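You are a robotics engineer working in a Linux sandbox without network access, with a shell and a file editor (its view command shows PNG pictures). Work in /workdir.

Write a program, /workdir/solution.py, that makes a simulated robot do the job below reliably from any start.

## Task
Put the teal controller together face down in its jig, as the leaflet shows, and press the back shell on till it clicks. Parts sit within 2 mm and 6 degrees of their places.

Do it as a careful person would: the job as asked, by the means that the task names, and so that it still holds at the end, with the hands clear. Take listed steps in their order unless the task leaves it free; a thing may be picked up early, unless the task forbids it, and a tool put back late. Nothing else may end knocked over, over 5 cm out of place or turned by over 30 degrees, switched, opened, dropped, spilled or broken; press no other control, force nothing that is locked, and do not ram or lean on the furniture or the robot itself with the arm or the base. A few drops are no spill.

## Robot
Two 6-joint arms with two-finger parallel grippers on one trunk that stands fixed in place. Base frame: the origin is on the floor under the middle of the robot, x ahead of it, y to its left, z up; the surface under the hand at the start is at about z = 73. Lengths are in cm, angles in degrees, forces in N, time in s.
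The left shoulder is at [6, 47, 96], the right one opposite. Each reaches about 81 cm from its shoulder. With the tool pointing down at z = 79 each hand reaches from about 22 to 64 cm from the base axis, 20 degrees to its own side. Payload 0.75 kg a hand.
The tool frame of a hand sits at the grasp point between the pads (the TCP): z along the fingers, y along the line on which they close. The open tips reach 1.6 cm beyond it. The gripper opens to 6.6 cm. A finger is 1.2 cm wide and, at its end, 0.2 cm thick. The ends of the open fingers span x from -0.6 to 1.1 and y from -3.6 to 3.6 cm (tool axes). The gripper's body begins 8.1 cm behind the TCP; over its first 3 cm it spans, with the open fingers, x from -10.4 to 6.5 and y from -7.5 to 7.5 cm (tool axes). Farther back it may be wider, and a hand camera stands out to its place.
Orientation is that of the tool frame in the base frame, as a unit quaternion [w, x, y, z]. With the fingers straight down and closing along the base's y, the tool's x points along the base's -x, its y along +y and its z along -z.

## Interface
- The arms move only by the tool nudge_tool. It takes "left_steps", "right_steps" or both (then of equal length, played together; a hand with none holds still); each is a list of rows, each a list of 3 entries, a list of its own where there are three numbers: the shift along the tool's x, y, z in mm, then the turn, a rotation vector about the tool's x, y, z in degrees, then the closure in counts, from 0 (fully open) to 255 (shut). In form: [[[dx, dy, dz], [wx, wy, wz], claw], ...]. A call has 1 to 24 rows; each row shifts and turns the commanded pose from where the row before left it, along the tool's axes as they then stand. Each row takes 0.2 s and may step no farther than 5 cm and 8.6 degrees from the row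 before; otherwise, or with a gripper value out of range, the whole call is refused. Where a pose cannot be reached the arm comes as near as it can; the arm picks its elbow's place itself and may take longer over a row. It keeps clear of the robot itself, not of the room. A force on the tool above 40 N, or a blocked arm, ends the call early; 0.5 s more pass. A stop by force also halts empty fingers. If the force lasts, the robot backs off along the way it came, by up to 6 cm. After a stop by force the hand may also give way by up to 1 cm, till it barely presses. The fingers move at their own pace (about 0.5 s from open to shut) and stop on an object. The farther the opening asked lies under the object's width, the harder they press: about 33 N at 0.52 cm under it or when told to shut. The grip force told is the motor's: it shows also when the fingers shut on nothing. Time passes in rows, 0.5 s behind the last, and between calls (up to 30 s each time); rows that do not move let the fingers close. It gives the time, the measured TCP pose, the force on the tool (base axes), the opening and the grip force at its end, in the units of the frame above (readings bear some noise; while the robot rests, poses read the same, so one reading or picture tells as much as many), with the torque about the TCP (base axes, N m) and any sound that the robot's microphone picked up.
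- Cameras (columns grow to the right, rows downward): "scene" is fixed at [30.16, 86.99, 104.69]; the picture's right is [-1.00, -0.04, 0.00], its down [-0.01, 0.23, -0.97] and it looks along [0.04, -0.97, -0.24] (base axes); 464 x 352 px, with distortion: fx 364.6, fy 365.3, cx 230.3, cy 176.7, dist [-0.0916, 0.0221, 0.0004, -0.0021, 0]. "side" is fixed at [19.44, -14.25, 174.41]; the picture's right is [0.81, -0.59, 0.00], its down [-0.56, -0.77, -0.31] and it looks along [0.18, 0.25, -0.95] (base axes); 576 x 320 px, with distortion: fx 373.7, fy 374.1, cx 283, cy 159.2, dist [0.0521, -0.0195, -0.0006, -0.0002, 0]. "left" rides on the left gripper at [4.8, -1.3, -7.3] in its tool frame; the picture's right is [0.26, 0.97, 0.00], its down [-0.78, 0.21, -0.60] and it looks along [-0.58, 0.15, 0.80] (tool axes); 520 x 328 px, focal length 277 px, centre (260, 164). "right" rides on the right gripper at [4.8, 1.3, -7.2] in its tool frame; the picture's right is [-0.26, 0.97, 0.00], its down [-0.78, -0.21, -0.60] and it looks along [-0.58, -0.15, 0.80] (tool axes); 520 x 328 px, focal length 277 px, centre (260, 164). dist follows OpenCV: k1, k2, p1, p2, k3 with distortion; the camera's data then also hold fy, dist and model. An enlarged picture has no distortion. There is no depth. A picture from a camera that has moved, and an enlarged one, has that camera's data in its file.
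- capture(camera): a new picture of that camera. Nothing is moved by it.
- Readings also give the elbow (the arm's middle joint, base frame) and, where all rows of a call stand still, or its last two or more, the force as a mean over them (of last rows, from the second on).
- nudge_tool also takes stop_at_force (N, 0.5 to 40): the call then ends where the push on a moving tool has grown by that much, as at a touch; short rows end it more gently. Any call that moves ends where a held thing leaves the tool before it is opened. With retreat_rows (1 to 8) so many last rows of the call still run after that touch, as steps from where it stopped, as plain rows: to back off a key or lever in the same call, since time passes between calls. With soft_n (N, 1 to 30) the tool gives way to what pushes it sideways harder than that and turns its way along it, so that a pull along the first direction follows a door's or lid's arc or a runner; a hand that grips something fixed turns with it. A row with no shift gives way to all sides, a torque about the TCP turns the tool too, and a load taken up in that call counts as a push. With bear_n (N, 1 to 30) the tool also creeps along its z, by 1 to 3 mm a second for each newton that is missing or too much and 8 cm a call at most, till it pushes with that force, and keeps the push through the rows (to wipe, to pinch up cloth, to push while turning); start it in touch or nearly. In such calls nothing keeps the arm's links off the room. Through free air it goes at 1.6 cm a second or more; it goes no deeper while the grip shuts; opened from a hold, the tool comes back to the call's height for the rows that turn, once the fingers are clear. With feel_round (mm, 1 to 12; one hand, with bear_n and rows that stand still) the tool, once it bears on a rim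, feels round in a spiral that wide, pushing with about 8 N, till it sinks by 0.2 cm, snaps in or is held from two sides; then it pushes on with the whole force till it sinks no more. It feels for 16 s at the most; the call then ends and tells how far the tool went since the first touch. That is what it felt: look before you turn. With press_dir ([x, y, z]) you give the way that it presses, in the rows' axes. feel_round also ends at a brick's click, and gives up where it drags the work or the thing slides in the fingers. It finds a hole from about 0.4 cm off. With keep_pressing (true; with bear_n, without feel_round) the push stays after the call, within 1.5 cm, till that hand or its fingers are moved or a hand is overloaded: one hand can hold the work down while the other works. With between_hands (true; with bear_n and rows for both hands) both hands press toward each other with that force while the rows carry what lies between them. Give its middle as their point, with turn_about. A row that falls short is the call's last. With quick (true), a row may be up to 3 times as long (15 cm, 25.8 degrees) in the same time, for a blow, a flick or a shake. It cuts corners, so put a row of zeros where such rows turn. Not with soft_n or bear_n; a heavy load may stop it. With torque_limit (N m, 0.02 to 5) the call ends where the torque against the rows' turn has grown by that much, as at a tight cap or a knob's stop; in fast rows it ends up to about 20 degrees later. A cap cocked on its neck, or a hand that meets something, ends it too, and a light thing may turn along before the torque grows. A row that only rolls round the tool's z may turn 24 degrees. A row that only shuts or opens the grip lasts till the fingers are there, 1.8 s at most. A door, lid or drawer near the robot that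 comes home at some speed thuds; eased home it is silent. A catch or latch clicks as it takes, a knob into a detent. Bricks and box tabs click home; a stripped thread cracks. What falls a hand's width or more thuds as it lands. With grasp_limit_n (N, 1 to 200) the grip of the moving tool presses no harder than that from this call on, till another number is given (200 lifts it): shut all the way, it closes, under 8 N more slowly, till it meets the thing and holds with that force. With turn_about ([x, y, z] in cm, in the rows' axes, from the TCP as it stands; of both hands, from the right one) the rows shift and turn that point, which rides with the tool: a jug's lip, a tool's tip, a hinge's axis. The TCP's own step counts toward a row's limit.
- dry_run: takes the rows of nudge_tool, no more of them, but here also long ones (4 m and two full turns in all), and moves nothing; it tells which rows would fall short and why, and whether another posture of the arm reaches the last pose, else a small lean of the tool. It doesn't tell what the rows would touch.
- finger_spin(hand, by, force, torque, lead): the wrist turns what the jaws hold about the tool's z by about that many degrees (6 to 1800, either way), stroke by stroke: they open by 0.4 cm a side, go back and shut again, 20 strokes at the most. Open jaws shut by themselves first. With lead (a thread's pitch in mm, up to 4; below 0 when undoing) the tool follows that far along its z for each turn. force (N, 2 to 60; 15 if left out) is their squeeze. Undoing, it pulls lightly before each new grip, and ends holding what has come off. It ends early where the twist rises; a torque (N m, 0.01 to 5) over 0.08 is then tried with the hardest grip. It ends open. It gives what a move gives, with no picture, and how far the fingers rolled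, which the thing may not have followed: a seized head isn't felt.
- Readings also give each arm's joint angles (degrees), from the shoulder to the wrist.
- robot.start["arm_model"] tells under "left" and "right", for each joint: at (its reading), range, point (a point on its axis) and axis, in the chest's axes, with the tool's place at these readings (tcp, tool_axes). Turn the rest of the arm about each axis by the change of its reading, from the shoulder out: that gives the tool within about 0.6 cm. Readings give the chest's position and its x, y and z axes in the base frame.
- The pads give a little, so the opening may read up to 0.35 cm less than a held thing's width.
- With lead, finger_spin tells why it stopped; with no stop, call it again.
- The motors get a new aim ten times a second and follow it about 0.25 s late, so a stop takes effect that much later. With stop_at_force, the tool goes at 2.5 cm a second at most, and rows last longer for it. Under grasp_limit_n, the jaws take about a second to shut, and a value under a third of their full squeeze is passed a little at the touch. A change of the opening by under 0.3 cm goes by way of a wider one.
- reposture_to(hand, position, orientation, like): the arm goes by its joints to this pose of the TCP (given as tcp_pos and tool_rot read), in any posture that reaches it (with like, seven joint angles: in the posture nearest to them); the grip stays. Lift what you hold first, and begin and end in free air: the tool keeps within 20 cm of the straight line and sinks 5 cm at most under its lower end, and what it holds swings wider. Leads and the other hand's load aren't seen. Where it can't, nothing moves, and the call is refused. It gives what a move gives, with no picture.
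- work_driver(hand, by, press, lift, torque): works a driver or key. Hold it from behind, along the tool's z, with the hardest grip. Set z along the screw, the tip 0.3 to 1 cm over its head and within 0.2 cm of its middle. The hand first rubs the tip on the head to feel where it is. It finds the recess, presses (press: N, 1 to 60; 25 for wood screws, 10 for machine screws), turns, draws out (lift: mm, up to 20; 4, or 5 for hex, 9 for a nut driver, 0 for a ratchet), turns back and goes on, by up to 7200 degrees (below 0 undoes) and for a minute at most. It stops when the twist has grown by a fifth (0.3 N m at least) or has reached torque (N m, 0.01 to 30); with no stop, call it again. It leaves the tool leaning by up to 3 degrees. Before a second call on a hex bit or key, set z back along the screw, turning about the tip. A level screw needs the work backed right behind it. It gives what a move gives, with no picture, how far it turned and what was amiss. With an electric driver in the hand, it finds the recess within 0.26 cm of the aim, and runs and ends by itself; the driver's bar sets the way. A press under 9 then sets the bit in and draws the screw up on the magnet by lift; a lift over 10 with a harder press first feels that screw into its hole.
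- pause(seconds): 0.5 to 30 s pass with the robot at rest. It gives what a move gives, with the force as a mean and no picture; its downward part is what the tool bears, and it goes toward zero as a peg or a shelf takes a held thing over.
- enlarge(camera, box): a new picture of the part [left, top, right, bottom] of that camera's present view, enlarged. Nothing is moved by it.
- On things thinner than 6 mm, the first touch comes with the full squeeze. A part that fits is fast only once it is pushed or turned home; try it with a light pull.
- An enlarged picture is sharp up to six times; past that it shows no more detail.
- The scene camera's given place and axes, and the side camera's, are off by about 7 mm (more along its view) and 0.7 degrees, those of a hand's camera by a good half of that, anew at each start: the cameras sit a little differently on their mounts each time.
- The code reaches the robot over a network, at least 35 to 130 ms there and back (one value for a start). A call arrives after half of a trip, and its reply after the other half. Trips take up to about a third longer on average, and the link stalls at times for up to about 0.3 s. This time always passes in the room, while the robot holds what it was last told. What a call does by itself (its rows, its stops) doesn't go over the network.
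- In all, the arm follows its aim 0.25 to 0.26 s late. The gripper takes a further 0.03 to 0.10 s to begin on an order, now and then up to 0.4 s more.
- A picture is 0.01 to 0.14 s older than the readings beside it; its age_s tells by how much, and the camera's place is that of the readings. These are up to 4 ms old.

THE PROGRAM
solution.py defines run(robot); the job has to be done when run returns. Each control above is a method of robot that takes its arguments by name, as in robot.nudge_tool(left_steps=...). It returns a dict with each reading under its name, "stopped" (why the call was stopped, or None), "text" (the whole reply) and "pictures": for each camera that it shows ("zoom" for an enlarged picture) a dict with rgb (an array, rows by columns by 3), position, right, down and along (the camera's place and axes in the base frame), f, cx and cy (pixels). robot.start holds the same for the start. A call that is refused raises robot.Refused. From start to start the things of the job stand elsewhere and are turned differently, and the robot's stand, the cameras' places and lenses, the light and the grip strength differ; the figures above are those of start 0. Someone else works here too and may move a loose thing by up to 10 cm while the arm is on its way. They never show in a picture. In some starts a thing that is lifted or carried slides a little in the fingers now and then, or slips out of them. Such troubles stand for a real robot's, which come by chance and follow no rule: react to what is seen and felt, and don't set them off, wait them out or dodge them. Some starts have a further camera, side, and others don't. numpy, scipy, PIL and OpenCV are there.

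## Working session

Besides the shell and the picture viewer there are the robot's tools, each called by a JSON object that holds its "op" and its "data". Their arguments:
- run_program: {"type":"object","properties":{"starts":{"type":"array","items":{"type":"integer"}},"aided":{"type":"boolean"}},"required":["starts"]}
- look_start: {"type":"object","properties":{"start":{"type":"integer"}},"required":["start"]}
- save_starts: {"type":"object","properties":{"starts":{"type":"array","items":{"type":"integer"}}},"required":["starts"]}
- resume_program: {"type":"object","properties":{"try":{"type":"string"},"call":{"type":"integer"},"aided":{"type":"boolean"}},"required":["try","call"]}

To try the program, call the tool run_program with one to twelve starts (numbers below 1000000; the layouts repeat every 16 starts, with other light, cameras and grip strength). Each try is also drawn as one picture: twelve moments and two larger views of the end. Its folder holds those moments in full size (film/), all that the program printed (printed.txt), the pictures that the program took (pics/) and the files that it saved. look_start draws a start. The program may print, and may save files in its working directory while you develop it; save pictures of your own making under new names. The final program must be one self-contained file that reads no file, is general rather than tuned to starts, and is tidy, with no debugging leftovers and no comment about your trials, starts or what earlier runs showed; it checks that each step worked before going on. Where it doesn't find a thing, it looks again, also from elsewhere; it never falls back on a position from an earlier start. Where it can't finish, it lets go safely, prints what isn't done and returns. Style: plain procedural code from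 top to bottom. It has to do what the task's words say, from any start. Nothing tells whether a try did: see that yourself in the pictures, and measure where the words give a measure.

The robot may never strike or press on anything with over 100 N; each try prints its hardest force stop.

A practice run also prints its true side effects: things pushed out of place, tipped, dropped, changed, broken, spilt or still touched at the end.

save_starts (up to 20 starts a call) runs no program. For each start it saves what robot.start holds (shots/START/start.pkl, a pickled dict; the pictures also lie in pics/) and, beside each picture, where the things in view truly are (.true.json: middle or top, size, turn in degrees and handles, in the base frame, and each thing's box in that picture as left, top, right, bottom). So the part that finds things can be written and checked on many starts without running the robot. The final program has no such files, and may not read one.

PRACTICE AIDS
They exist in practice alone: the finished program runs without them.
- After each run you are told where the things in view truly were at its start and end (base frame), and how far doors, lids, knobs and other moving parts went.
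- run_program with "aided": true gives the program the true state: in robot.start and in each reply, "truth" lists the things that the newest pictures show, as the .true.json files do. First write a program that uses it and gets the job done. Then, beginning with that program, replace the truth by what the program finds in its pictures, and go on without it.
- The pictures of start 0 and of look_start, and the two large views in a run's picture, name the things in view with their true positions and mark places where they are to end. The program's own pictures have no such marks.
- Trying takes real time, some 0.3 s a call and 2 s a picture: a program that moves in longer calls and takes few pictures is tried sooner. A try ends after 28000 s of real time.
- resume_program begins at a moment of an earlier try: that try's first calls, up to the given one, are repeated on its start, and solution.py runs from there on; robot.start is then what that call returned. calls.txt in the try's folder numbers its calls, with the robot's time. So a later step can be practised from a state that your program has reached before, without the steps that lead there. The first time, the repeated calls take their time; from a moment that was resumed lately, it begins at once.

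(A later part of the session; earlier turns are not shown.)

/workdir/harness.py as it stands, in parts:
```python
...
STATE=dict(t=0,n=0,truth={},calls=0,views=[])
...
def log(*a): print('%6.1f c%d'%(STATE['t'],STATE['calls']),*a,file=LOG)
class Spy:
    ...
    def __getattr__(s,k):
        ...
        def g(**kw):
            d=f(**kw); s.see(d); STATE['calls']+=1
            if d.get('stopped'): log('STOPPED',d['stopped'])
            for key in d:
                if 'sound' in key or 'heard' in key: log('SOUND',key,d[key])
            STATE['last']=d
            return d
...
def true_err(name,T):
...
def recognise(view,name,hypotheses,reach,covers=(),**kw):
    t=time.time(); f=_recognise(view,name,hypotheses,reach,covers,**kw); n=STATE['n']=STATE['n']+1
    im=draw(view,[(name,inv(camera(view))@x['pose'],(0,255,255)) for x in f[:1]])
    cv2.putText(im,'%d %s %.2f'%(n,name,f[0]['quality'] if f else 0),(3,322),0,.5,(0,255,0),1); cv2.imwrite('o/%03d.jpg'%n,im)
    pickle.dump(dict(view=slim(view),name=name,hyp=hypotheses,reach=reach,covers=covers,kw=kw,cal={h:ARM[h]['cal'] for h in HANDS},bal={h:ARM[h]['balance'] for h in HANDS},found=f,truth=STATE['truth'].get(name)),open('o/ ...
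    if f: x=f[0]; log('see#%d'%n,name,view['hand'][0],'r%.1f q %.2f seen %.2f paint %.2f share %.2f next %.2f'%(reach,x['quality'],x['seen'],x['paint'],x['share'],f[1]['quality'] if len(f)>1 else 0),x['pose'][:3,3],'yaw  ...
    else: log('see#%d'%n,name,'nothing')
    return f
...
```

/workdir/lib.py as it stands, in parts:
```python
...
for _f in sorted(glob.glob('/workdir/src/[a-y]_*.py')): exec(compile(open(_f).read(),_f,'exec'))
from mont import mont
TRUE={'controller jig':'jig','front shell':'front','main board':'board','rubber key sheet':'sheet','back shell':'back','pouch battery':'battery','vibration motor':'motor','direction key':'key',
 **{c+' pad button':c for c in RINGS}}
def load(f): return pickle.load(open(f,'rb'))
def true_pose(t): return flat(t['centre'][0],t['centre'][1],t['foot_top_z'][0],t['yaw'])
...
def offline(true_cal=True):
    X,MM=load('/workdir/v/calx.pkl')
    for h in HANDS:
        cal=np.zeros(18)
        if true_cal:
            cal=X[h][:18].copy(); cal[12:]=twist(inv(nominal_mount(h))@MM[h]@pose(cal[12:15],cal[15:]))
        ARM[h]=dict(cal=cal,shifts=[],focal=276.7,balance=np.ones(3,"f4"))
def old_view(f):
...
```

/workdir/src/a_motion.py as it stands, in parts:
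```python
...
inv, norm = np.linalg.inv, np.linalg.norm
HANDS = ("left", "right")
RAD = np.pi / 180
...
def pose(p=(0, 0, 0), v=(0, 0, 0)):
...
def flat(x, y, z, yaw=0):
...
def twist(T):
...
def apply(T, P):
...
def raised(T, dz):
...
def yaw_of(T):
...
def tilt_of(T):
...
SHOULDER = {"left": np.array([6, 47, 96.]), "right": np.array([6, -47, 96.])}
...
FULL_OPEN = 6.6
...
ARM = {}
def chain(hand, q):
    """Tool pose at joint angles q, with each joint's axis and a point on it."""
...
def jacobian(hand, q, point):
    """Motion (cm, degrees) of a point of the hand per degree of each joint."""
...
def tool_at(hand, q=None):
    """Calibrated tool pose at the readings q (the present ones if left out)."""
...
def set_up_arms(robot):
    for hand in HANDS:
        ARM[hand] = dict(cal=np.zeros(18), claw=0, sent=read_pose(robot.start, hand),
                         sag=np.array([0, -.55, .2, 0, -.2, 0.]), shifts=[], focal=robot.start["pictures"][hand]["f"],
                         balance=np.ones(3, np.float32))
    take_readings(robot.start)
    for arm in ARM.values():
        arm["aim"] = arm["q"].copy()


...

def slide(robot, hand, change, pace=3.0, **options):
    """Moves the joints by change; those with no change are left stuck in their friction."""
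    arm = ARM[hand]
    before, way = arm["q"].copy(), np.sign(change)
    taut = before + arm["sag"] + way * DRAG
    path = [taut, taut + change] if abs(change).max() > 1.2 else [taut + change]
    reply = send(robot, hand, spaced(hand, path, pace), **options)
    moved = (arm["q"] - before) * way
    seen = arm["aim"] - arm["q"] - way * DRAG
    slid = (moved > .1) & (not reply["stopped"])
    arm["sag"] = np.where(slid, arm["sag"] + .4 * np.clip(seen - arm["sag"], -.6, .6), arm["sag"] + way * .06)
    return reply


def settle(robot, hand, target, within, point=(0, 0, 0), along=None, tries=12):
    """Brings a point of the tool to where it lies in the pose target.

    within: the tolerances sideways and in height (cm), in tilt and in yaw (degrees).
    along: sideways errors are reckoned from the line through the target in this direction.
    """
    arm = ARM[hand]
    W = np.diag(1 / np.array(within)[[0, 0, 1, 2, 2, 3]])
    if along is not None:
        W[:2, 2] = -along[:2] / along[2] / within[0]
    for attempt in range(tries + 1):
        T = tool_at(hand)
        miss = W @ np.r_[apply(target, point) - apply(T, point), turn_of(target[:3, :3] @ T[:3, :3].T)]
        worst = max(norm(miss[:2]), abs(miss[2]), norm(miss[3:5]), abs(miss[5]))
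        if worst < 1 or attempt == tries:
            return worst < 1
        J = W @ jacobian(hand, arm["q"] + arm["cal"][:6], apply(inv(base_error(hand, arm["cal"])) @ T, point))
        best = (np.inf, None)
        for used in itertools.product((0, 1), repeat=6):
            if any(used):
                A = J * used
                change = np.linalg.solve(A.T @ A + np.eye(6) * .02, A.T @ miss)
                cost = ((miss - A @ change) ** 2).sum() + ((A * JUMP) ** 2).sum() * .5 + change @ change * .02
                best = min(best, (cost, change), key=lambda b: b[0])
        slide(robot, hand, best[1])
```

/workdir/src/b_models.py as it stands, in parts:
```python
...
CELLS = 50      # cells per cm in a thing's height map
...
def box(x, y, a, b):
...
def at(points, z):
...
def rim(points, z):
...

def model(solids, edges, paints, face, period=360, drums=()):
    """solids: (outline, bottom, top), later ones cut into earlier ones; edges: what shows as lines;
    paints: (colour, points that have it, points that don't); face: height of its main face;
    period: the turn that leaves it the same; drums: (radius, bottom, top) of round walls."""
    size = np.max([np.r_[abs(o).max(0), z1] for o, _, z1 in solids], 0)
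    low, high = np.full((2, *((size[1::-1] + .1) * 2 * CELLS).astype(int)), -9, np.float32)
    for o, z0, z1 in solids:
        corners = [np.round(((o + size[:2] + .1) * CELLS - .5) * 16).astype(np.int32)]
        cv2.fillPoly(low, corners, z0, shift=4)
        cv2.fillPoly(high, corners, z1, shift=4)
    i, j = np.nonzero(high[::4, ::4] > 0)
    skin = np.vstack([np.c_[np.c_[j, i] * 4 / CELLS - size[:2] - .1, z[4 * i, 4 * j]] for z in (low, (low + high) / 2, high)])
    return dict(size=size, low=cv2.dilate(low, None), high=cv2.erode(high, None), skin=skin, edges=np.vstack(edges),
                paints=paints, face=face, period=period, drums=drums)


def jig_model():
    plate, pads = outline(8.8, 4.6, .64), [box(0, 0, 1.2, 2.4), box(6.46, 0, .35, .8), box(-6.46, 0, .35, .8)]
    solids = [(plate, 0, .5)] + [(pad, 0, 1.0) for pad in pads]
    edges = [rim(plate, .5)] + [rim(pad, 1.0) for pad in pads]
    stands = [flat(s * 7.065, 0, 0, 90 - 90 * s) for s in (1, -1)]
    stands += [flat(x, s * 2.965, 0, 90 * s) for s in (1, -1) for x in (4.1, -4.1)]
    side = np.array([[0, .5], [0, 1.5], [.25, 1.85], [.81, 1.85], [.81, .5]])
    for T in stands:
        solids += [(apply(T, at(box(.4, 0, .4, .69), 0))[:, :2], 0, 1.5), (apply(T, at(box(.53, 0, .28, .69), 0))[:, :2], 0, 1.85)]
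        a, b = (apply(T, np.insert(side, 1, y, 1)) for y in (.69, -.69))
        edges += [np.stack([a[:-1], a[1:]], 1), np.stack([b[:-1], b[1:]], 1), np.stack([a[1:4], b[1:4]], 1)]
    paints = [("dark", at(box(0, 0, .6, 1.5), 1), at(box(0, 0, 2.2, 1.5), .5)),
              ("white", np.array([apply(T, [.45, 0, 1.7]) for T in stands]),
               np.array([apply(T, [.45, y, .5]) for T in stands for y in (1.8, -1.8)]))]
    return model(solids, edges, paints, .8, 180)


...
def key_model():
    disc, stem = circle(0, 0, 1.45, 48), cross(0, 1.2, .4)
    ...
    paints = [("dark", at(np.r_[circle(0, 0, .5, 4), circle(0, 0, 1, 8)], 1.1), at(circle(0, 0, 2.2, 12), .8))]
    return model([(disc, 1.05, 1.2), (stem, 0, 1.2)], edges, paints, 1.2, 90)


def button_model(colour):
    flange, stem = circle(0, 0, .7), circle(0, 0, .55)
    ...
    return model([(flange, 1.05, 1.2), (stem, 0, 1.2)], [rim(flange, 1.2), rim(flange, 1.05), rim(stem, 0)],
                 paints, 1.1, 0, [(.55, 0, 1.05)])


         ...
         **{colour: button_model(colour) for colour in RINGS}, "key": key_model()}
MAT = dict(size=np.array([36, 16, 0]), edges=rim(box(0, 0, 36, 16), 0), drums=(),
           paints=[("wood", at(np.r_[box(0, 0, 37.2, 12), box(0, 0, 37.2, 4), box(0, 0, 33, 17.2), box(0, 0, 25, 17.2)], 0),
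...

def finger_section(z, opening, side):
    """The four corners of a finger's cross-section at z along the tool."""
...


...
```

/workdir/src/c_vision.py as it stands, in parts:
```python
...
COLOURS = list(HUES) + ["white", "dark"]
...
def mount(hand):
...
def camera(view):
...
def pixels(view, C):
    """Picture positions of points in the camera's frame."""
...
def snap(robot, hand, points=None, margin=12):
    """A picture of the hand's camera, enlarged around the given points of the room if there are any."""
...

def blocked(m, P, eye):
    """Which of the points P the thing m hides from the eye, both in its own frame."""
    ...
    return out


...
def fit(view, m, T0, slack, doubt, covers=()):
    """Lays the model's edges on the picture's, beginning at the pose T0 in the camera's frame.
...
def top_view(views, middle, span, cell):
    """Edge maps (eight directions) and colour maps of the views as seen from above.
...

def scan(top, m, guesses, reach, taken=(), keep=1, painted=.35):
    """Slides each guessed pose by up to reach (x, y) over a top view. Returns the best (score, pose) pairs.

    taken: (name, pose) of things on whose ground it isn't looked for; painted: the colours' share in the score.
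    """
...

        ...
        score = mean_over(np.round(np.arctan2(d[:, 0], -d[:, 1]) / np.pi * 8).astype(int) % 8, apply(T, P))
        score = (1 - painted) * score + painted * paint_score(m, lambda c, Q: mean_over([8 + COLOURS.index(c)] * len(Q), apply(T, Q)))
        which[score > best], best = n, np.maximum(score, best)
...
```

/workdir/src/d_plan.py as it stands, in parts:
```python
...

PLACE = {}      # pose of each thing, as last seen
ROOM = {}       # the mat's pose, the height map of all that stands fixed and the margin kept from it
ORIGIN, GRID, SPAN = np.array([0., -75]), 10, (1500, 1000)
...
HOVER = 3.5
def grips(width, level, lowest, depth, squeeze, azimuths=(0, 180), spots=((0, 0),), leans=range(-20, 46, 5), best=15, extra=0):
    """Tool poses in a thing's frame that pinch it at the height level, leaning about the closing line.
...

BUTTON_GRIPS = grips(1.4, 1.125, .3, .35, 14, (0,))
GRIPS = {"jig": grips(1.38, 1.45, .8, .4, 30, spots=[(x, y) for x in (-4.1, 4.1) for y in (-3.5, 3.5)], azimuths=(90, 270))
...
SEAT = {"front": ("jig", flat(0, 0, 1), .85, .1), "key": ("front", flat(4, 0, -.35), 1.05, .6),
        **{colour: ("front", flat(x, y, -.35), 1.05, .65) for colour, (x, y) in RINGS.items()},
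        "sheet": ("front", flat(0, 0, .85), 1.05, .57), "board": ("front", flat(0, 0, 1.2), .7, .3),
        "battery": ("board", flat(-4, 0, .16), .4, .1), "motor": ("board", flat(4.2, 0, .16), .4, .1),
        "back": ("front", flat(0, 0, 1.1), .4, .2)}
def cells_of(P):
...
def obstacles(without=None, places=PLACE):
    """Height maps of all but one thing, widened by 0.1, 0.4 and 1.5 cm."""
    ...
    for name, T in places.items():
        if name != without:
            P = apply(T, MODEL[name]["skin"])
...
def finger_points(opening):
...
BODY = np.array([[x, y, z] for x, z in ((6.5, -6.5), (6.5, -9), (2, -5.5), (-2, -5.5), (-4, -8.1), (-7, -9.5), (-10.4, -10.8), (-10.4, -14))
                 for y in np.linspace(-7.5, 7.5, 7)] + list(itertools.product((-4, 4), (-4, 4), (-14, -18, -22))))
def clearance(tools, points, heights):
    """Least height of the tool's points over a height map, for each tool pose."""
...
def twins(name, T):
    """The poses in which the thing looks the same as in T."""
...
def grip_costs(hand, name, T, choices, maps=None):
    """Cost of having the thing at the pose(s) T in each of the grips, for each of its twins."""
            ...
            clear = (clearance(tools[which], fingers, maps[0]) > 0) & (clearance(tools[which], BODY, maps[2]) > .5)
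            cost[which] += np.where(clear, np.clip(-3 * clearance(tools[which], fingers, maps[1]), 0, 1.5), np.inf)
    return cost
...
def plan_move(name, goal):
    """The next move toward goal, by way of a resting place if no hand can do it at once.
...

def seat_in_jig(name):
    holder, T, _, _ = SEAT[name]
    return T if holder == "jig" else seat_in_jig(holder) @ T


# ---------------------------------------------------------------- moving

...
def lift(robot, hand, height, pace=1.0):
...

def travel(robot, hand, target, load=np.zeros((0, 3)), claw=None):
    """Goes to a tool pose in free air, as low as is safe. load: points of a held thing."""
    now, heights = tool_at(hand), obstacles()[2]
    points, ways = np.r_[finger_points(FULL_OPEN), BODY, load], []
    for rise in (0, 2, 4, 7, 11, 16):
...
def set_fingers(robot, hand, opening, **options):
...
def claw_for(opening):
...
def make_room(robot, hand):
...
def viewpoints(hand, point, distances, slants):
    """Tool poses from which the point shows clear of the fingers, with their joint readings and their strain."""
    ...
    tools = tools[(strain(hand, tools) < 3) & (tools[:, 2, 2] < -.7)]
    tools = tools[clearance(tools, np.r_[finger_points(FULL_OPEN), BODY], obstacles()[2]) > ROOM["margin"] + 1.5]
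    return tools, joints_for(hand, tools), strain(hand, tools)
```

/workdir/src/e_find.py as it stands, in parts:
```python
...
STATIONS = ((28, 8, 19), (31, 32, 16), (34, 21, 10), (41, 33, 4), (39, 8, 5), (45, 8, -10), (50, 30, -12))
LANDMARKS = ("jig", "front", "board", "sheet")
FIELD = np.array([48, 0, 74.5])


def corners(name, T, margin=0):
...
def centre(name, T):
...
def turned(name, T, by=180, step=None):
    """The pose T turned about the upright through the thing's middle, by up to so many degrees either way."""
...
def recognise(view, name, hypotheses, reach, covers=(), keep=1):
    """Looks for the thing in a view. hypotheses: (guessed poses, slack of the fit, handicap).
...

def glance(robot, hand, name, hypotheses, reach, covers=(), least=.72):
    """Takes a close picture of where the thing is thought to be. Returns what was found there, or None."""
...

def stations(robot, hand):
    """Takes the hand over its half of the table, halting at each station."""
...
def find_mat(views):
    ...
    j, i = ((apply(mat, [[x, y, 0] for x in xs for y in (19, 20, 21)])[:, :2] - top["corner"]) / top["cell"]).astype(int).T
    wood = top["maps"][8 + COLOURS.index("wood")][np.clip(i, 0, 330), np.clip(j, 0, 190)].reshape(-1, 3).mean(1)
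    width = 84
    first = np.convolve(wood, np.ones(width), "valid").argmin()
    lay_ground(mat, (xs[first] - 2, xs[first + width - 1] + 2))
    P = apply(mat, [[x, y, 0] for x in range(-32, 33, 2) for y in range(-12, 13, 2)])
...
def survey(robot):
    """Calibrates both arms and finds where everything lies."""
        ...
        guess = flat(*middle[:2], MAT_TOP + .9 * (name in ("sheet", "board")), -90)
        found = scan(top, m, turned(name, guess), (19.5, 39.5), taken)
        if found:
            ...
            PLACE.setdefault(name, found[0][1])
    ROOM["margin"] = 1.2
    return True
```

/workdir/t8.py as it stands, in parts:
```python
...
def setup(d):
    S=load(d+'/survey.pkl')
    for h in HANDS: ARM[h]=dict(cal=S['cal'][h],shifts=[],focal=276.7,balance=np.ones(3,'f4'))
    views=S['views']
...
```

```bash
cd /workdir; python3 - <<'E'
s=open('src/c_vision.py').read()
s=s.replace('''def scan(top, m, guesses, reach, taken=(), keep=1, painted=.35):''','''def scan(top, m, guesses, reach, taken=(), keep=1):''')
s=s.replace('''looked for; painted: the colours' share in the score.''','''looked for.''')
s=s.replace('''score = (1 - painted) * score + painted * paint_score''','''score = (1 - m["painted"]) * score + m["painted"] * paint_score''')
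open('src/c_vision.py','w').write(s)
s=open('src/b_models.py').read()
s=s.replace('''def model(solids, edges, paints, face, period=360, drums=()):''','''def model(solids, edges, paints, face, period=360, drums=(), painted=.35):''')
s=s.replace('''drums: (radius, bottom, top) of round walls."""''','''drums: (radius, bottom, top) of round walls;
    painted: how much its colours count, beside its edges, in finding it."""''')
s=s.replace('''period=period, drums=drums)''','''period=period, drums=drums, painted=painted)''')
s=s.replace('''return model([(disc, 1.05, 1.2), (stem, 0, 1.2)], edges, paints, 1.2, 90)''','''return model([(disc, 1.05, 1.2), (stem, 0, 1.2)], edges, paints, 1.2, 90, painted=.25)''')
s=s.replace('''paints, 1.1, 0, [(.55, 0, 1.05)])''','''paints, 1.1, 0, [(.55, 0, 1.05)], .35 if colour == "white" else .55)''')
s=s.replace('''edges=rim(box(0, 0, 36, 16), 0), drums=(),''','''edges=rim(box(0, 0, 36, 16), 0), drums=(), painted=.35,''')
s=s.replace('''def finger_section(''','''def joined(m, part, T):
    """The model m with a part fixed on it at the level pose T."""
    warp = np.c_[T[:2, :2], (T[:2, 3] + m["size"][:2] + .1 - T[:2, :2] @ (part["size"][:2] + .1)) * CELLS]
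    over = cv2.warpAffine(part["high"], warp, m["high"].shape[::-1], flags=cv2.INTER_NEAREST, borderValue=-9) + np.float32(T[2, 3])
    j, i = np.moveaxis(((m["edges"][..., :2] + m["size"][:2] + .1) * CELLS).astype(int), -1, 0)
    shown = (over[i, j] < m["edges"][..., 2] + .05).any(1)
    high = np.maximum(m["high"], over)
    paints = [m["paints"][0]] + [(colour, apply(T, inside), apply(T, outside)) for colour, inside, outside in part["paints"][:1]]
    return dict(m, size=np.r_[m["size"][:2], high.max()], high=high, low=np.zeros_like(high), period=360, face=1.5,
                skin=np.r_[m["skin"], apply(T, part["skin"])], edges=np.r_[m["edges"][shown], apply(T, part["edges"])],
                paints=paints if part["size"][0] > 3 else m["paints"])


def finger_section(''')
old=s[s.index('    paints = [("dark", at(box(0, 0, .6, 1.5), 1)'):s.index('    return model(solids, edges, paints, .8, 180)')]
new='''    paints = [("white", np.array([apply(T, [.45, 0, 1.7]) for T in stands]),
               np.array([apply(T, [.45, y, .5]) for T in stands for y in (1.8, -1.8)])),
              ("dark", at(box(0, 0, .6, 1.5), 1), at(box(0, 0, 2.2, 1.5), .5))]
'''
s=s.replace(old,new)
open('src/b_models.py','w').write(s)
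E
cat t4.py; sed -n 1,60p runs/017_start4/calls.txt | cut -c1-150 | head -8; python3 -c "
import json;d=json.load(open('shots/2/pics/000_side.true.json')) if __import__('os').path.exists('shots/2/pics/000_side.true.json') else json.load(open('shots/2/pics/000_scene.true.json'))
for t in d['things']: print(t)" | cut -c1-260
```

```text
from lib import *
offline(False)
for s in range(16):
    allt={t['name']:t for f in glob.glob(f'shots/{s}/pics/*.true.json') for t in json.load(open(f))['things']}
    PLACE.clear(); PLACE.update(truth(s)); m=allt['project mat']; lay_ground(flat(*m['centre'][:2],MAT_TOP,-90))
    for n in PLACE:
        if n not in('sheet','board'): PLACE[n][2,3]=MAT_TOP
    jig=PLACE['jig']
    if jig[1,0]>0: jig=jig@flat(0,0,0,180)
    out=f'{s} jig {jig[:2,3]} {yaw_of(jig):.0f}: '; t=time.time()
    for n in SEAT:
        goal=jig@seat_in_jig(n)
        if n not in PLACE: out+=f'{n} ? '; continue
        c,h,g,T,stop=plan_move(n,raised(goal,SEAT[n][3]))
        lean=np.degrees(np.arcsin(g['pose'][2,0]))
        out+=f"{n[:3]} {c:.0f}{h[0].upper()}{lean:.0f}{'x' if abs(g['pose'][0,1])>.9 and n!='key' else ''}{'*' if stop is not None else ''} "
        PLACE[n]=goal
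    print(out,'%.0fs'%(time.time()-t))
1 3.1 s nudge_tool
2 5.0 s nudge_tool
3 5.1 s capture
4 8.1 s nudge_tool
5 8.1 s capture
6 9.9 s nudge_tool
7 10.0 s capture
8 12.0 s nudge_tool
{'name': 'controller jig', 'centre': [56.7, -6.2, 74.5], 'size': [17.6, 9.2, 1.9], 'yaw': 107.0, 'tilt': 0, 'foot_top_z': [73.6, 75.5], 'box': [289, 104, 354, 162]}
{'name': 'front shell', 'centre': [56.6, 15.8, 74.5], 'size': [14.0, 5.8, 1.9], 'yaw': -176.0, 'tilt': 0, 'foot_top_z': [73.6, 75.5], 'box': [248, 59, 292, 100]}
{'name': 'orange pad button', 'centre': [45.8, 22.4, 74.2], 'size': [1.4, 1.4, 1.2], 'yaw': 78.0, 'tilt': 0, 'foot_top_z': [73.6, 74.8], 'box': [222, 84, 228, 90]}
{'name': 'white pad button', 'centre': [51.3, 7.6, 74.2], 'size': [1.4, 1.4, 1.2], 'yaw': 149.0, 'tilt': 0, 'foot_top_z': [73.6, 74.8], 'box': [273, 107, 278, 113]}
{'name': 'purple pad button', 'centre': [44.5, 2.7, 74.2], 'size': [1.4, 1.4, 1.2], 'yaw': -37.0, 'tilt': 0, 'foot_top_z': [73.6, 74.8], 'box': [267, 135, 272, 142]}
{'name': 'yellow pad button', 'centre': [30.1, 9.7, 73.6], 'size': [1.4, 1.4, 1.2], 'yaw': 91.0, 'tilt': 81, 'foot_top_z': [72.6, 74.6], 'box': [207, 154, 213, 160]}
{'name': 'direction key', 'centre': [44.8, 14.2, 74.2], 'size': [2.9, 2.9, 1.2], 'yaw': 93.0, 'tilt': 0, 'foot_top_z': [73.6, 74.8], 'box': [236, 103, 247, 114]}
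{'name': 'rubber key sheet', 'centre': [40.5, -9.0, 74.7], 'size': [12.0, 4.4, 0.4], 'yaw': -94.0, 'tilt': 0, 'foot_top_z': [74.5, 74.9], 'box': [270, 160, 287, 186]}
{'name': 'main board', 'centre': [57.5, -30.5, 74.8], 'size': [12.6, 4.8, 0.5], 'yaw': -97.0, 'tilt': 0, 'foot_top_z': [74.5, 75.0], 'box': [378, 174, 420, 219]}
{'name': 'pouch battery', 'centre': [50.2, -20.8, 74.0], 'size': [3.6, 2.6, 0.8], 'yaw': 85.0, 'tilt': 0, 'foot_top_z': [73.6, 74.4], 'box': [341, 179, 358, 192]}
{'name': 'vibration motor', 'centre': [53.0, -44.1, 74.1], 'size': [2.6, 1.4, 1.0], 'yaw': -168.0, 'tilt': 0, 'foot_top_z': [73.6, 74.6], 'box': [424, 243, 435, 256]}
{'name': 'back shell', 'centre': [35.6, -27.7, 74.5], 'size': [14.0, 5.8, 1.7], 'yaw': 95.0, 'tilt': 0, 'foot_top_z': [73.6, 75.3], 'box': [336, 240, 356, 275]}
{'name': 'project mat', 'centre': [48.0, -11.0, 73.7], 'size': [72.0, 32.0, 1.5], 'yaw': -90.0, 'tilt': 0, 'foot_top_z': [73.0, 74.5], 'box': [181, 44, 466, 322]}
{'name': 'controller leaflet', 'centre': [77.5, -9.7, 86.3], 'size': [42.0, 19.3, 26.5], 'yaw': -89.0, 'tilt': 0, 'foot_top_z': [73.0, 99.5], 'box': [310, -5, 521, 170]}
```

```bash
cd /workdir; python3 - <<'E'
s=open('src/a_motion.py').read()
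s=s.replace('''balance=np.ones(3, np.float32))''','''balance=np.ones(3, np.float32), load=None)''')
s=s.replace('''def slide(robot, hand, change, pace=3.0, **options):''','''def slide(robot, hand, change, pace=3.0, free=True, **options):''')
s=s.replace('''    """Moves the joints by change; those with no change are left stuck in their friction."""''','''    """Moves the joints by change; those with no change are left stuck in their friction.

    free: the hand touches nothing, so the move tells how far the joints sag.
    """''')
s=s.replace('''    arm["sag"] = np.where(slid, arm["sag"] + .4 * np.clip(seen - arm["sag"], -.6, .6), arm["sag"] + way * .06)''','''    arm["sag"] = arm["sag"] + free * np.where(slid, .4 * np.clip(seen - arm["sag"], -.6, .6), way * .06)''')
s=s.replace('''        slide(robot, hand, best[1])''','''        if slide(robot, hand, best[1])["stopped"]:
            return False''')
s=s.replace('''        if worst < 1 or attempt == tries:
''','''        if worst < 1 or attempt == tries:
            log("settled", attempt, "worst %.1f" % worst)
''')
open('src/a_motion.py','w').write(s)

s=open('src/d_plan.py').read()
s=s.replace('''def travel(robot, hand, target, load=np.zeros((0, 3)), claw=None):
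    """Goes to a tool pose in free air, as low as is safe. load: points of a held thing."""
    now, heights = tool_at(hand), obstacles()[2]
    points, ways = np.r_[finger_points(FULL_OPEN), BODY, load], []''','''def hand_points(hand):
    """Points of the fingers, the gripper's body and what it holds, in the tool's frame."""
    points = [finger_points(FULL_OPEN), finger_points(1.4), BODY]
    if ARM[hand]["load"]:
        points.append(apply(ARM[hand]["held"], MODEL[ARM[hand]["load"]]["skin"][::23]))
    return np.vstack(points)


def travel(robot, hand, target, claw=None):
    """Goes to a tool pose in free air, as low as is safe."""
    now, heights = tool_at(hand), obstacles()[2]
    points, ways = hand_points(hand), []''')
s=s.replace('''clearance(tools, np.r_[finger_points(FULL_OPEN), BODY], obstacles()[2])''','''clearance(tools, hand_points(hand), obstacles()[2])''')
s=s.replace('''        if name != without:''','''        if name not in (without, ARM["left"]["load"], ARM["right"]["load"]):''')
s=s.replace('''            cost[which] += np.where''','''            cost[which] += (tools[which][:, 2, 1] / .15) ** 2 + np.where''')
s=s.replace('''BUTTON_GRIPS = grips(1.4, 1.125, .3, .35, 14, (0,))''','''BUTTON_GRIPS = grips(1.4, 1.125, .3, .35, 14, (0,), leans=range(-50, 51, 5))''')
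s=s.replace('''

def seat_in_jig(name):
    holder, T, _, _ = SEAT[name]
    return T if holder == "jig" else seat_in_jig(holder) @ T
''','''

def seat_in_jig(name):
    """Where the part sits on the jig, or will."""
    return FITTED[name] if name in FITTED else seat_in_jig(SEAT[name][0]) @ SEAT[name][1]
''')
s=s.replace('''PLACE = {}      # pose of each thing, as last seen
''','''PLACE = {}      # pose of each loose thing, as last seen
FITTED = {"jig": np.eye(4)}     # pose on the jig of each part that is in; the jig's model takes them up
''')
open('src/d_plan.py','w').write(s)

s=open('src/c_vision.py').read()
s=s.replace('''def blocked(m, P, eye):''','''def hide_load(view):
    """Takes what the hand holds out of the view's free part."""
    arm = ARM[view["hand"]]
    u = pixels(view, apply(inv(mount(view["hand"])) @ arm["held"], MODEL[arm["load"]]["skin"]))
    hull = cv2.convexHull(np.clip(u, -2e4, 2e4).astype(np.int32))
    cv2.fillConvexPoly(view["free"], hull, 0)
    cv2.polylines(view["free"], [hull], True, 0, int(4 + view["f"] * .025))


def blocked(m, P, eye):''')
open('src/c_vision.py','w').write(s)

s=open('src/e_find.py').read()
old=s[s.index('def glance('):s.index('def stations(')]
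new='''def glance(robot, hand, name, hypotheses, reach, least=.72, points=None):
    """Takes a close picture of where the thing is thought to be. Returns what was found there, or None."""
    guesses = hypotheses[0][0]
    view = snap(robot, hand, corners(name, guesses[len(guesses) // 2], reach * .7) if points is None else points)
    if ARM[hand]["load"] not in (None, name):
        hide_load(view)
    covers = [] if name in ("jig", ARM[hand]["load"]) else [("jig", inv(camera(view)) @ PLACE["jig"])]
    found = recognise(view, name, hypotheses, reach, covers)
    if found and found[0]["quality"] > least and found[0]["paint"] > 0:
        return dict(found[0], view=view)


'''
s=s.replace(old,new)
s=s.replace('''LANDMARKS = ("jig", "front", "board", "sheet")
''','')
s=s.replace('''    wood = top["maps"][8 + COLOURS.index("wood")][np.clip(i, 0, 330), np.clip(j, 0, 190)].reshape(-1, 3).mean(1)
    width = 84
''','''    wood = top["maps"][8 + COLOURS.index("wood")]
    wood = wood[np.clip(i, 0, wood.shape[0] - 1), np.clip(j, 0, wood.shape[1] - 1)].reshape(-1, 3).mean(1)
    width = int(LEAFLET_WIDTH / .5)
''')
s=s.replace('''FIELD = np.array([48, 0, 74.5])
''','''FIELD = np.array([48, 0, 74.5])
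LEAFLET_WIDTH = 42
''')
s=s.replace('''(19.5, 39.5), taken)''','''(18.5, 38.5), taken)''')
s=s.replace('''    ROOM["margin"] = 1.2
''','''    PLACE["jig"] = min(twins("jig", PLACE["jig"]), key=lambda T: T[1, 0])
    ROOM["margin"] = 1.2
''')
s+='''

def is_small(name):
    return MODEL[name]["size"][0] < 3


def levelled(name, T):
    x, y, z = apply(T, [0, 0, MODEL[name]["face"]])
    return flat(x, y, z - MODEL[name]["face"], yaw_of(T))


def ways_to_lie(name, T):
    """Hypotheses for a thing that may lie anyhow with its middle about where it is in T."""
    c, own = centre(name, T), pose((0, 0, -MODEL[name]["size"][2] / 2))
    ways = [(turned(name, pose(c) @ own), [.5, .5, .8, 3, 3, 10], 0)]
    if name in RINGS:
        tips = [(0, tilt, 0) for tilt in (30, 82, 180)]
    elif is_small(name):
        tips = [(25, 0, 0), (0, 25, 0)] + ([(17, 17, 0), (180, 0, 0)] if name == "key" else [(-25, 0, 0), (0, -25, 0)])
    else:
        tips = [(0, 0, 0)]
    for tip, yaw in itertools.product(tips, (0, 90, 180, 270)):
        ways.append((turned(name, flat(*c, yaw) @ pose(v=tip) @ own, 45), [.5, .5, .8, 15, 15, 15], .03))
    return ways


def examine(robot, hand, name, T, reach=1.5):
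    """Looks closely for a loose thing near the pose T and notes how it lies. Returns whether it is there."""
    slack = [.5, .5, .5, 2, 2, 8] if tilt_of(T) < 5 else [.5, .5, .5, 10, 10, 10]
    found = glance(robot, hand, name, [(turned(name, T, 45 if name == "key" else 12), slack, 0)], reach)
    if not found or found["quality"] < .84 and name != "jig":
        found = glance(robot, hand, name, ways_to_lie(name, found["pose"] if found else T), reach, .7) or found
    if found:
        T = levelled(name, found["pose"]) if is_small(name) and tilt_of(found["pose"]) < 7 else found["pose"]
        PLACE[name] = min(twins(name, T), key=lambda twin: norm(twist(inv(PLACE[name]) @ twin)[3:]))
    return bool(found)


def look_from_afar(robot, hand, point, avoid=()):
    """Takes the hand to where the point and its surroundings show, away from the eyes in avoid. Returns the view."""
    make_room(robot, hand)
    tools, q, cost = viewpoints(hand, point, (26, 34, 44), (5, 20, 35, 50))
    eyes = (tools @ mount(hand))[:, :3, 3]
    cost = cost + norm(eyes - point, axis=1) / 6 + norm((eyes - point)[:, :2], axis=1) / 8 + norm(q - ARM[hand]["q"], axis=1) / 40
    for eye in avoid:
        cost = cost + np.maximum(16 - norm(eyes - eye, axis=1), 0)
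    travel(robot, hand, tools[cost.argmin()], claw=0)
    return snap(robot, hand)


def free_hand_for(point):
    return min(HANDS, key=lambda hand: norm(point - SHOULDER[hand]) + 999 * bool(ARM[hand]["load"]))


def search(robot, name):
    """Looks for a thing that isn't where it was: from two sides nearby, then over the whole table."""
    m, eyes = MODEL[name], []
    for attempt in range(3):
        middle, reach = np.r_[PLACE[name][:2, 3], MAT_TOP + m["face"]], np.array([13, 13])
        hand = free_hand_for(middle)
        if attempt < 2:
            views = [look_from_afar(robot, hand, middle, eyes)]
            eyes.append(camera(views[0])[:3, 3])
        else:
            views = [view for hand in HANDS if not ARM[hand]["load"] for view in stations(robot, hand)]
            middle[:2], reach = ROOM["mat"][:2, 3], np.array([22, 44])
        top = top_view(views, middle, reach + 10, .16 if attempt < 2 else .2)
        taken = [(other, T) for other, T in PLACE.items() if other not in (name, "jig") and is_small(name) and is_small(other)]
        for _, T in scan(top, m, turned(name, flat(*middle[:2], MAT_TOP)), reach, taken, 3):
            if attempt == 2:
                hand = free_hand_for(T[:3, 3])
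                look_from_afar(robot, hand, T[:3, 3])
            if examine(robot, hand, name, T):
                return True
    return False
'''
open('src/e_find.py','w').write(s)
E
cat > src/f_handle.py <<'E'

# ---------------------------------------------------------------- handling

def goal_of(name):
    return PLACE["jig"] @ seat_in_jig(name)


def widest_opening(name, tool, width):
    heights = obstacles(name)[1]
    for extra in (1.6, 1.1):
        opening = min(width + extra, FULL_OPEN)
        if clearance(tool, finger_points(opening), heights) > 0:
            return opening
    return min(width + .7, FULL_OPEN)


def approach(robot, hand, name, grip, start):
    """Brings the open fingers round the thing. Returns False where it turns out to lie otherwise than planned."""
    spin = inv(PLACE[name]) @ start

    def tool():
        return PLACE[name] @ spin @ grip["pose"]

    make_room(robot, hand)
    planned = tool()
    travel(robot, hand, raised(planned, HOVER), claw_for(widest_opening(name, planned, grip["width"])))
    if not examine(robot, hand, name, PLACE[name]):
        search(robot, name)
        return False
    change = twist(inv(planned) @ tool())
    if norm(change[:3]) > 2 or norm(change[3:]) > 12:
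        log("lies otherwise", change)
        return False
    tips = apply(tool(), finger_points(grip["width"]))[:, 2].min()
    top = apply(PLACE[name], MODEL[name]["skin"])[:, 2].max()
    settle(robot, hand, raised(tool(), np.clip(top - tips, 0, 1.3) + .3), (.12, .2, 1.5, 2), (0, 0, 1.3), tries=6)
    if not examine(robot, hand, name, PLACE[name], .6):
        lift(robot, hand, HOVER)
        return False
    settle(robot, hand, tool(), (.04 if name in RINGS else .08, .07, 1.2, 2), (0, 0, 1.3))
    return True


def check_load(robot, hand):
    """Looks how the hand's load sits in the fingers. Returns whether it is there."""
    arm = ARM[hand]
    name = arm["load"]
    if arm["opening"] > arm["width"] - .6:
        for reach, spin, slack in ((.3, 4, [.2, .2, .2, 2, 2, 3]), (1.5, 30, [.5, .5, .5, 15, 15, 15])):
            found = glance(robot, hand, name, [(turned(name, tool_at(hand) @ arm["held"], spin), slack, 0)], reach, .68)
            if found:
                held = inv(tool_at(hand)) @ found["pose"]
                log("held change", twist(inv(arm["held"]) @ held), "opening", arm["opening"])
                arm["held"] = held
                return True
    return False


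def let_go(robot, hand, rise=HOVER):
    """Opens the fingers a little and draws them off upward."""
    arm = ARM[hand]
    PLACE[arm["load"]] = tool_at(hand) @ arm["held"]
    arm["load"] = None
    set_fingers(robot, hand, arm["width"] + .6)
    lift(robot, hand, rise)


def pick(robot, hand, name, grip, start):
    """Takes the thing up. Returns whether the hand holds it."""
    arm = ARM[hand]
    if not approach(robot, hand, name, grip, start):
        return False
    held = inv(tool_at(hand)) @ PLACE[name]
    held = min(twins(name, held), key=lambda twin: norm(twist(grip["pose"] @ twin)[3:]))
    held[1, 3] = inv(grip["pose"])[1, 3]
    set_fingers(robot, hand, 0, grasp_limit_n=grip["squeeze"])
    log("shut", arm["opening"], STATE["last"][hand + "_finger_force"], "grip error", twist(grip["pose"] @ held))
    arm.update(load=name, held=held, width=grip["width"])
    if name in ("sheet", "board") and PLACE[name][2, 3] > MAT_TOP + .6:
        np.maximum.at(ROOM["ground"], cells_of(apply(PLACE[name], MODEL[name]["skin"] * [1, .6, 0])), MAT_TOP + .9)
    if abs(arm["opening"] - grip["width"] + .1) < .45 and not lift(robot, hand, 1.5)["stopped"] and check_load(robot, hand):
        return True
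    let_go(robot, hand)
    return False


def sight_seat(robot, hand, name, close):
    """Looks where the jig stands and, in it, what the part goes into. Returns whether it was seen."""
    holder = SEAT[name][0]
    points = corners(name, goal_of(name), 2.5) if close else None
    found = glance(robot, hand, "jig", [(turned("jig", PLACE["jig"], 0 if close else 8), [.4, .4, .4, 1, 1, 3], 0)],
                   .3 if close else 2, .4 if close else .6, points)
    if not found:
        return False
    log("jig change", twist(inv(PLACE["jig"]) @ found["pose"]))
    PLACE["jig"], view = found["pose"], found["view"]
    if close and holder != "jig":
        own = dict(MODEL["jig"], edges=apply(FITTED[holder], MODEL[holder]["edges"]))
        T, seen, share, _ = fit(view, own, inv(camera(view)) @ PLACE["jig"], [.04, .04, .03, .2, .2, .4], .05)
        log("holder change", twist(inv(PLACE["jig"]) @ camera(view) @ T), "seen %.2f share %.2f" % (seen, share))
        PLACE["jig"] = camera(view) @ T
    return True


def downhill(hand):
    """The way that the load goes, per degree, when only the shoulder lowers the arm."""
    return jacobian(hand, ARM[hand]["q"], (chain(hand, ARM[hand]["q"])[0] @ ARM[hand]["held"])[:3, 3])[:3, 1]


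def sink(robot, hand, depth):
    """Lowers the load by the shoulder alone, which stops at a light touch."""
    return slide(robot, hand, np.array([0, -depth / downhill(hand)[2], 0, 0, 0, 0]), .5, free=False)


def insert(robot, hand, name):
    """Carries the held part to its seat and lets it go in there. Returns whether it went in."""
    arm, (_, _, entry, release) = ARM[hand], SEAT[name]
    grip = dict(pose=inv(arm["held"]), width=arm["width"])
    cost = grip_costs(hand, name, raised(goal_of(name), release), [grip], obstacles())[:, 0]
    cost = np.minimum(cost, 50 + grip_costs(hand, name, goal_of(name), [grip])[:, 0])
    spin = twins(name, np.eye(4))[cost.argmin()]

    def tool(height):
        return raised(goal_of(name) @ spin, height) @ inv(arm["held"])

    def off():
        return twist(inv(goal_of(name) @ spin) @ tool_at(hand) @ arm["held"]) - [0, 0, entry, 0, 0, 0]

    if not (travel(robot, hand, tool(entry + 2.5)) and check_load(robot, hand) and sight_seat(robot, hand, name, False)):
        return False
    settle(robot, hand, tool(entry + .6), (.15, .2, 1.5, 2), arm["held"][:3, 3], tries=5)
    checkpoint("over " + name)
    for attempt in range(6):
        if not (check_load(robot, hand) and sight_seat(robot, hand, name, True)):
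            return False
        way = downhill(hand)
        settle(robot, hand, pose(way * .25 / way[2]) @ tool(entry), (.03, .12, 1.2, 1.2), arm["held"][:3, 3], way, 15)
        log("before", off())
        sink(robot, hand, off()[2] + .35)
        log("after", off(), arm["force"])
        if off()[2] < -.15:
            break
        check_load(robot, hand)
        sight_seat(robot, hand, name, True)
        log("blocked at", off())
        slide(robot, hand, np.array([0, .45 / downhill(hand)[2], 0, 0, 0, 0]), .5, free=False)
    else:
        return False
    now = tool_at(hand)
    step = np.r_[0, 0, release - entry - off()[2], 0, 0, 0]
    slide(robot, hand, np.linalg.solve(jacobian(hand, arm["q"], now[:3, 3]), step), .5, free=False)
    log("down", off(), arm["force"])
    check_load(robot, hand)
    sight_seat(robot, hand, name, True)
    log("release at", off())
    let_go(robot, hand, 2.5)
    return True


def is_seated(robot, hand, name):
    """Looks whether the part sits right; if so it becomes a part of the jig."""
    sight_seat(robot, hand, name, False)
    goal = min(twins(name, goal_of(name)), key=lambda twin: norm(twist(inv(PLACE[name]) @ twin)[3:]))
    found = glance(robot, hand, name, [([raised(goal, h)], [.2, .2, .3, 3, 3, 4], 0) for h in (0, .5)], .4, .6)
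    if not found:
        return False
    miss = twist(inv(goal) @ found["pose"])
    log("SEATED", name, miss)
    if norm(miss[:2]) > .25 or miss[2] > .3 or norm(miss[3:5]) > 7:
        PLACE[name] = found["pose"]
        return False
    T = inv(PLACE["jig"]) @ found["pose"]
    FITTED[name] = flat(*T[:2, 3], seat_in_jig(name)[2, 3], yaw_of(T))
    MODEL["jig"] = joined(MODEL["jig"], MODEL[name], FITTED[name])
    del PLACE[name]
    return True


def put_down(robot, hand, name, stop):
    """Sets the held thing down at a resting place."""
    arm = ARM[hand]
    cost = grip_costs(hand, name, stop, [dict(pose=inv(arm["held"]), width=arm["width"])])[:, 0]
    stop = twins(name, stop)[cost.argmin()]
    if travel(robot, hand, raised(stop, 2.5) @ inv(arm["held"])) and check_load(robot, hand):
        settle(robot, hand, raised(stop, .5) @ inv(arm["held"]), (.3, .15, 2, 4), arm["held"][:3, 3], tries=5)
        sink(robot, hand, .9)
        log("put down at", (tool_at(hand) @ arm["held"])[:3, 3])
    let_go(robot, hand)


def fit_part(robot, name):
    """Gets one part into its seat. Returns whether it sits there."""
    for attempt in range(8):
        cost, hand, grip, start, stop = plan_move(name, raised(goal_of(name), SEAT[name][3]))
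        log("PLAN", name, "%.1f" % cost, hand, "lean %.0f" % (np.arcsin(grip["pose"][2, 0]) / RAD), grip["width"], stop if stop is None else stop[:2, 3])
        if not np.isfinite(cost):
            return False
        if not pick(robot, hand, name, grip, start):
            continue
        if stop is not None:
            put_down(robot, hand, name, stop)
        elif not insert(robot, hand, name):
            return False
        elif is_seated(robot, hand, name):
            return True
    return False
E
cat > src/g_run.py <<'E'


def run(robot):
    set_up_arms(robot)
    if not survey(robot):
        return
    checkpoint("surveyed")
    for name in SEAT:
        if not fit_part(robot, name):
            log("FAILED", name)
            return
        checkpoint("done " + name)
E
python3 - <<'E'
s=open('/workdir/harness.py').read()
s+='''
def checkpoint(label):
    log('CHECKPOINT',label)
    pickle.dump(dict(ARM=ARM,PLACE=PLACE,ROOM=ROOM,FITTED=FITTED,jig=MODEL['jig'],calls=STATE['calls'],label=label),open('cp%d.pkl'%STATE['calls'],'wb'))
def restore(robot,f):
    d=pickle.load(open(f,'rb'))
    for k in ('ARM','PLACE','ROOM','FITTED'): globals()[k].clear(); globals()[k].update(d[k])
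    MODEL['jig']=d['jig']; STATE['calls']=d['calls']
_run=run
def run(robot):
    robot=Spy(robot)
    try: (experiment if 'experiment' in globals() else _run)(robot)
    except Exception: log('CRASH',traceback.format_exc()); print('CRASH')
    log('END')
'''
s=s.replace("""            for key in d:
                if 'sound' in key or 'heard' in key: log('SOUND',key,d[key])
""","""            for l in d.get('text','').split('\\n'):
                if 'sound' in l.lower() or 'heard' in l or 'click' in l or 'thud' in l: log('SOUND',l)
""")
s=s.replace("""bal={h:ARM[h]['balance'] for h in HANDS},found=f""","""bal={h:ARM[h]['balance'] for h in HANDS},fitted=dict(FITTED),held={h:(ARM[h]['load'],ARM[h].get('held')) for h in HANDS},found=f""")
s=s.replace("""true_err(name,x['pose']),'%.1fs'""","""'' if ARM[view['hand']]['load'] else true_err(name,x['pose']),'%.1fs'""")
open('/workdir/harness.py','w').write(s)
s=open('/workdir/lib.py').read()
s=s.replace('from mont import mont','from mont import mont\ndef log(*a): pass\ndef checkpoint(a): pass\nnp.set_printoptions(precision=2,suppress=True,linewidth=200)').replace('balance=np.ones(3,"f4"))','balance=np.ones(3,"f4"),load=None)')
open('/workdir/lib.py','w').write(s)
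E
sed -i "s/balance=np.ones(3,'f4'))/balance=np.ones(3,'f4'),load=None)/" t8.py
cat > solution.py <<'E'
import glob
for _f in sorted(glob.glob('/workdir/src/[a-y]_*.py'))+['/workdir/harness.py']+glob.glob('/workdir/exp.py'): exec(compile(open(_f).read(),_f,'exec'))
E
python3 t4.py 2>&1 | cut -c1-200
```

```text
0 jig [47.  4.] -90: fro 0L15 key 1R-20 pur 0L15 ora 0L15 whi 0L15 yel 0L15 she 0L15 boa 1R30 bat 4R45 mot 0R25 bac 1R25  0s
1 jig [57.6 23.3] -83: fro 0L15 key 0L-10 pur 0L15 ora 0L15 whi 0L15 yel 0L15 she 0L15 boa 6L40x bat 4R15* mot 0L15 bac 4L-15  2s
2 jig [56.7 -6.2] -73: fro infL-20 key 5L-10* pur 3R35 ora 2L35 whi 5R45 yel 1R25 she infL-20 boa 4R20x bat 6R15* mot 1R25x bac infL-20  5s
3 jig [52. -6.] -90: fro 6L20* key 0R-10 pur 2L35 ora 2L30 whi 2L35 yel 0R25 she 0R25 boa 0R25 bat 3R35x mot 0R20 bac 0R25  1s
4 jig [47. -6.] -90: fro 2L30 key 1R-20 pur 1L25 ora 0L25 whi 1L30 yel 1L25 she 0R15 boa 0R15 bat 0R20 mot 0R10 bac 0R15  0s
5 jig [47. -6.] -90: fro 5L20* key 1R-20 pur 1L25 ora 0L25 whi 0R20 yel 1L25 she 0R15 boa 0R15 bat 1L25 mot 1R5 bac 0R15  1s
6 jig [53.  7.] -89: fro 1L20 key 2L-25 pur 0L15 ora 0L15 whi 0L15 yel 7R40* she 1L25 boa 16R15x* bat 4R15* mot 6R15* bac 4R15*  5s
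7 jig [ 47. -11.] -90: fro 4L15* key 1R-20 pur 0R15 ora 2L30 whi 0R15 yel 0R15 she 0R15 boa 0R15 bat 0R15 mot 0R15 bac 0R15  1s
8 jig [54.2 -7.6] -86: fro 5L15* key 5L-20* pur 3R20 ora 1R30 whi 2R35 yel 3R40 she 1R25 boa 1R25 bat 6L15* mot 1R20 bac 1R25  4s
9 jig [47. -6.] -90: fro 2L30 key 4L-10* pur 1L25 ora 0R20 whi 0R20 yel 1L25 she 0R15 boa 0R15 bat 0R20 mot 0R10 bac 0R15  2s
10 jig [54.8 -7.6] -80: fro infL-20 key 4L-10* pur 4L45 ora 1R30 whi 1R25 yel 0R25 she 2R30 boa 2R30 bat 6L15* mot 1R15x bac 2R30  4s
11 jig [57. -6.] -90: fro 9L15* key 2R-25 pur 5L50 ora 4L40 whi 7L15* yel 4R40 she 3R40 boa 4R25x bat infL-20 mot 1R30 bac 3R30  3s
12 jig [46.3  4.2] -102: fro 0L20 key 7L35 pur 0L15 ora 0L25 whi 0L15 yel 0L15 she 0L20 boa 1R25 bat 2R35 mot 0R15 bac 1R25  2s
13 jig [ 52. -11.] -90: fro 6L30* key 0R-10 pur 2R30 ora 3R40 whi 3R40 yel 4L15* she 0R15 boa 0R15 bat 0R20 mot 0R20 bac 0R15  2s
14 jig [52. -1.] -90: fro 3L35 key 5L-10* pur 1L30 ora 0L25 whi 1L25 yel 0L25 she 2R30 boa 2R30 bat 5R15* mot infL-20 bac 1R30  3s
15 jig [52. -1.] -90: fro 3L35 key 1R-20 pur 0L25 ora 0L25 whi 1L25 yel 0L25 she 2R30 boa 2R30 bat 5R15* mot 1R25 bac 2R25  1s
```

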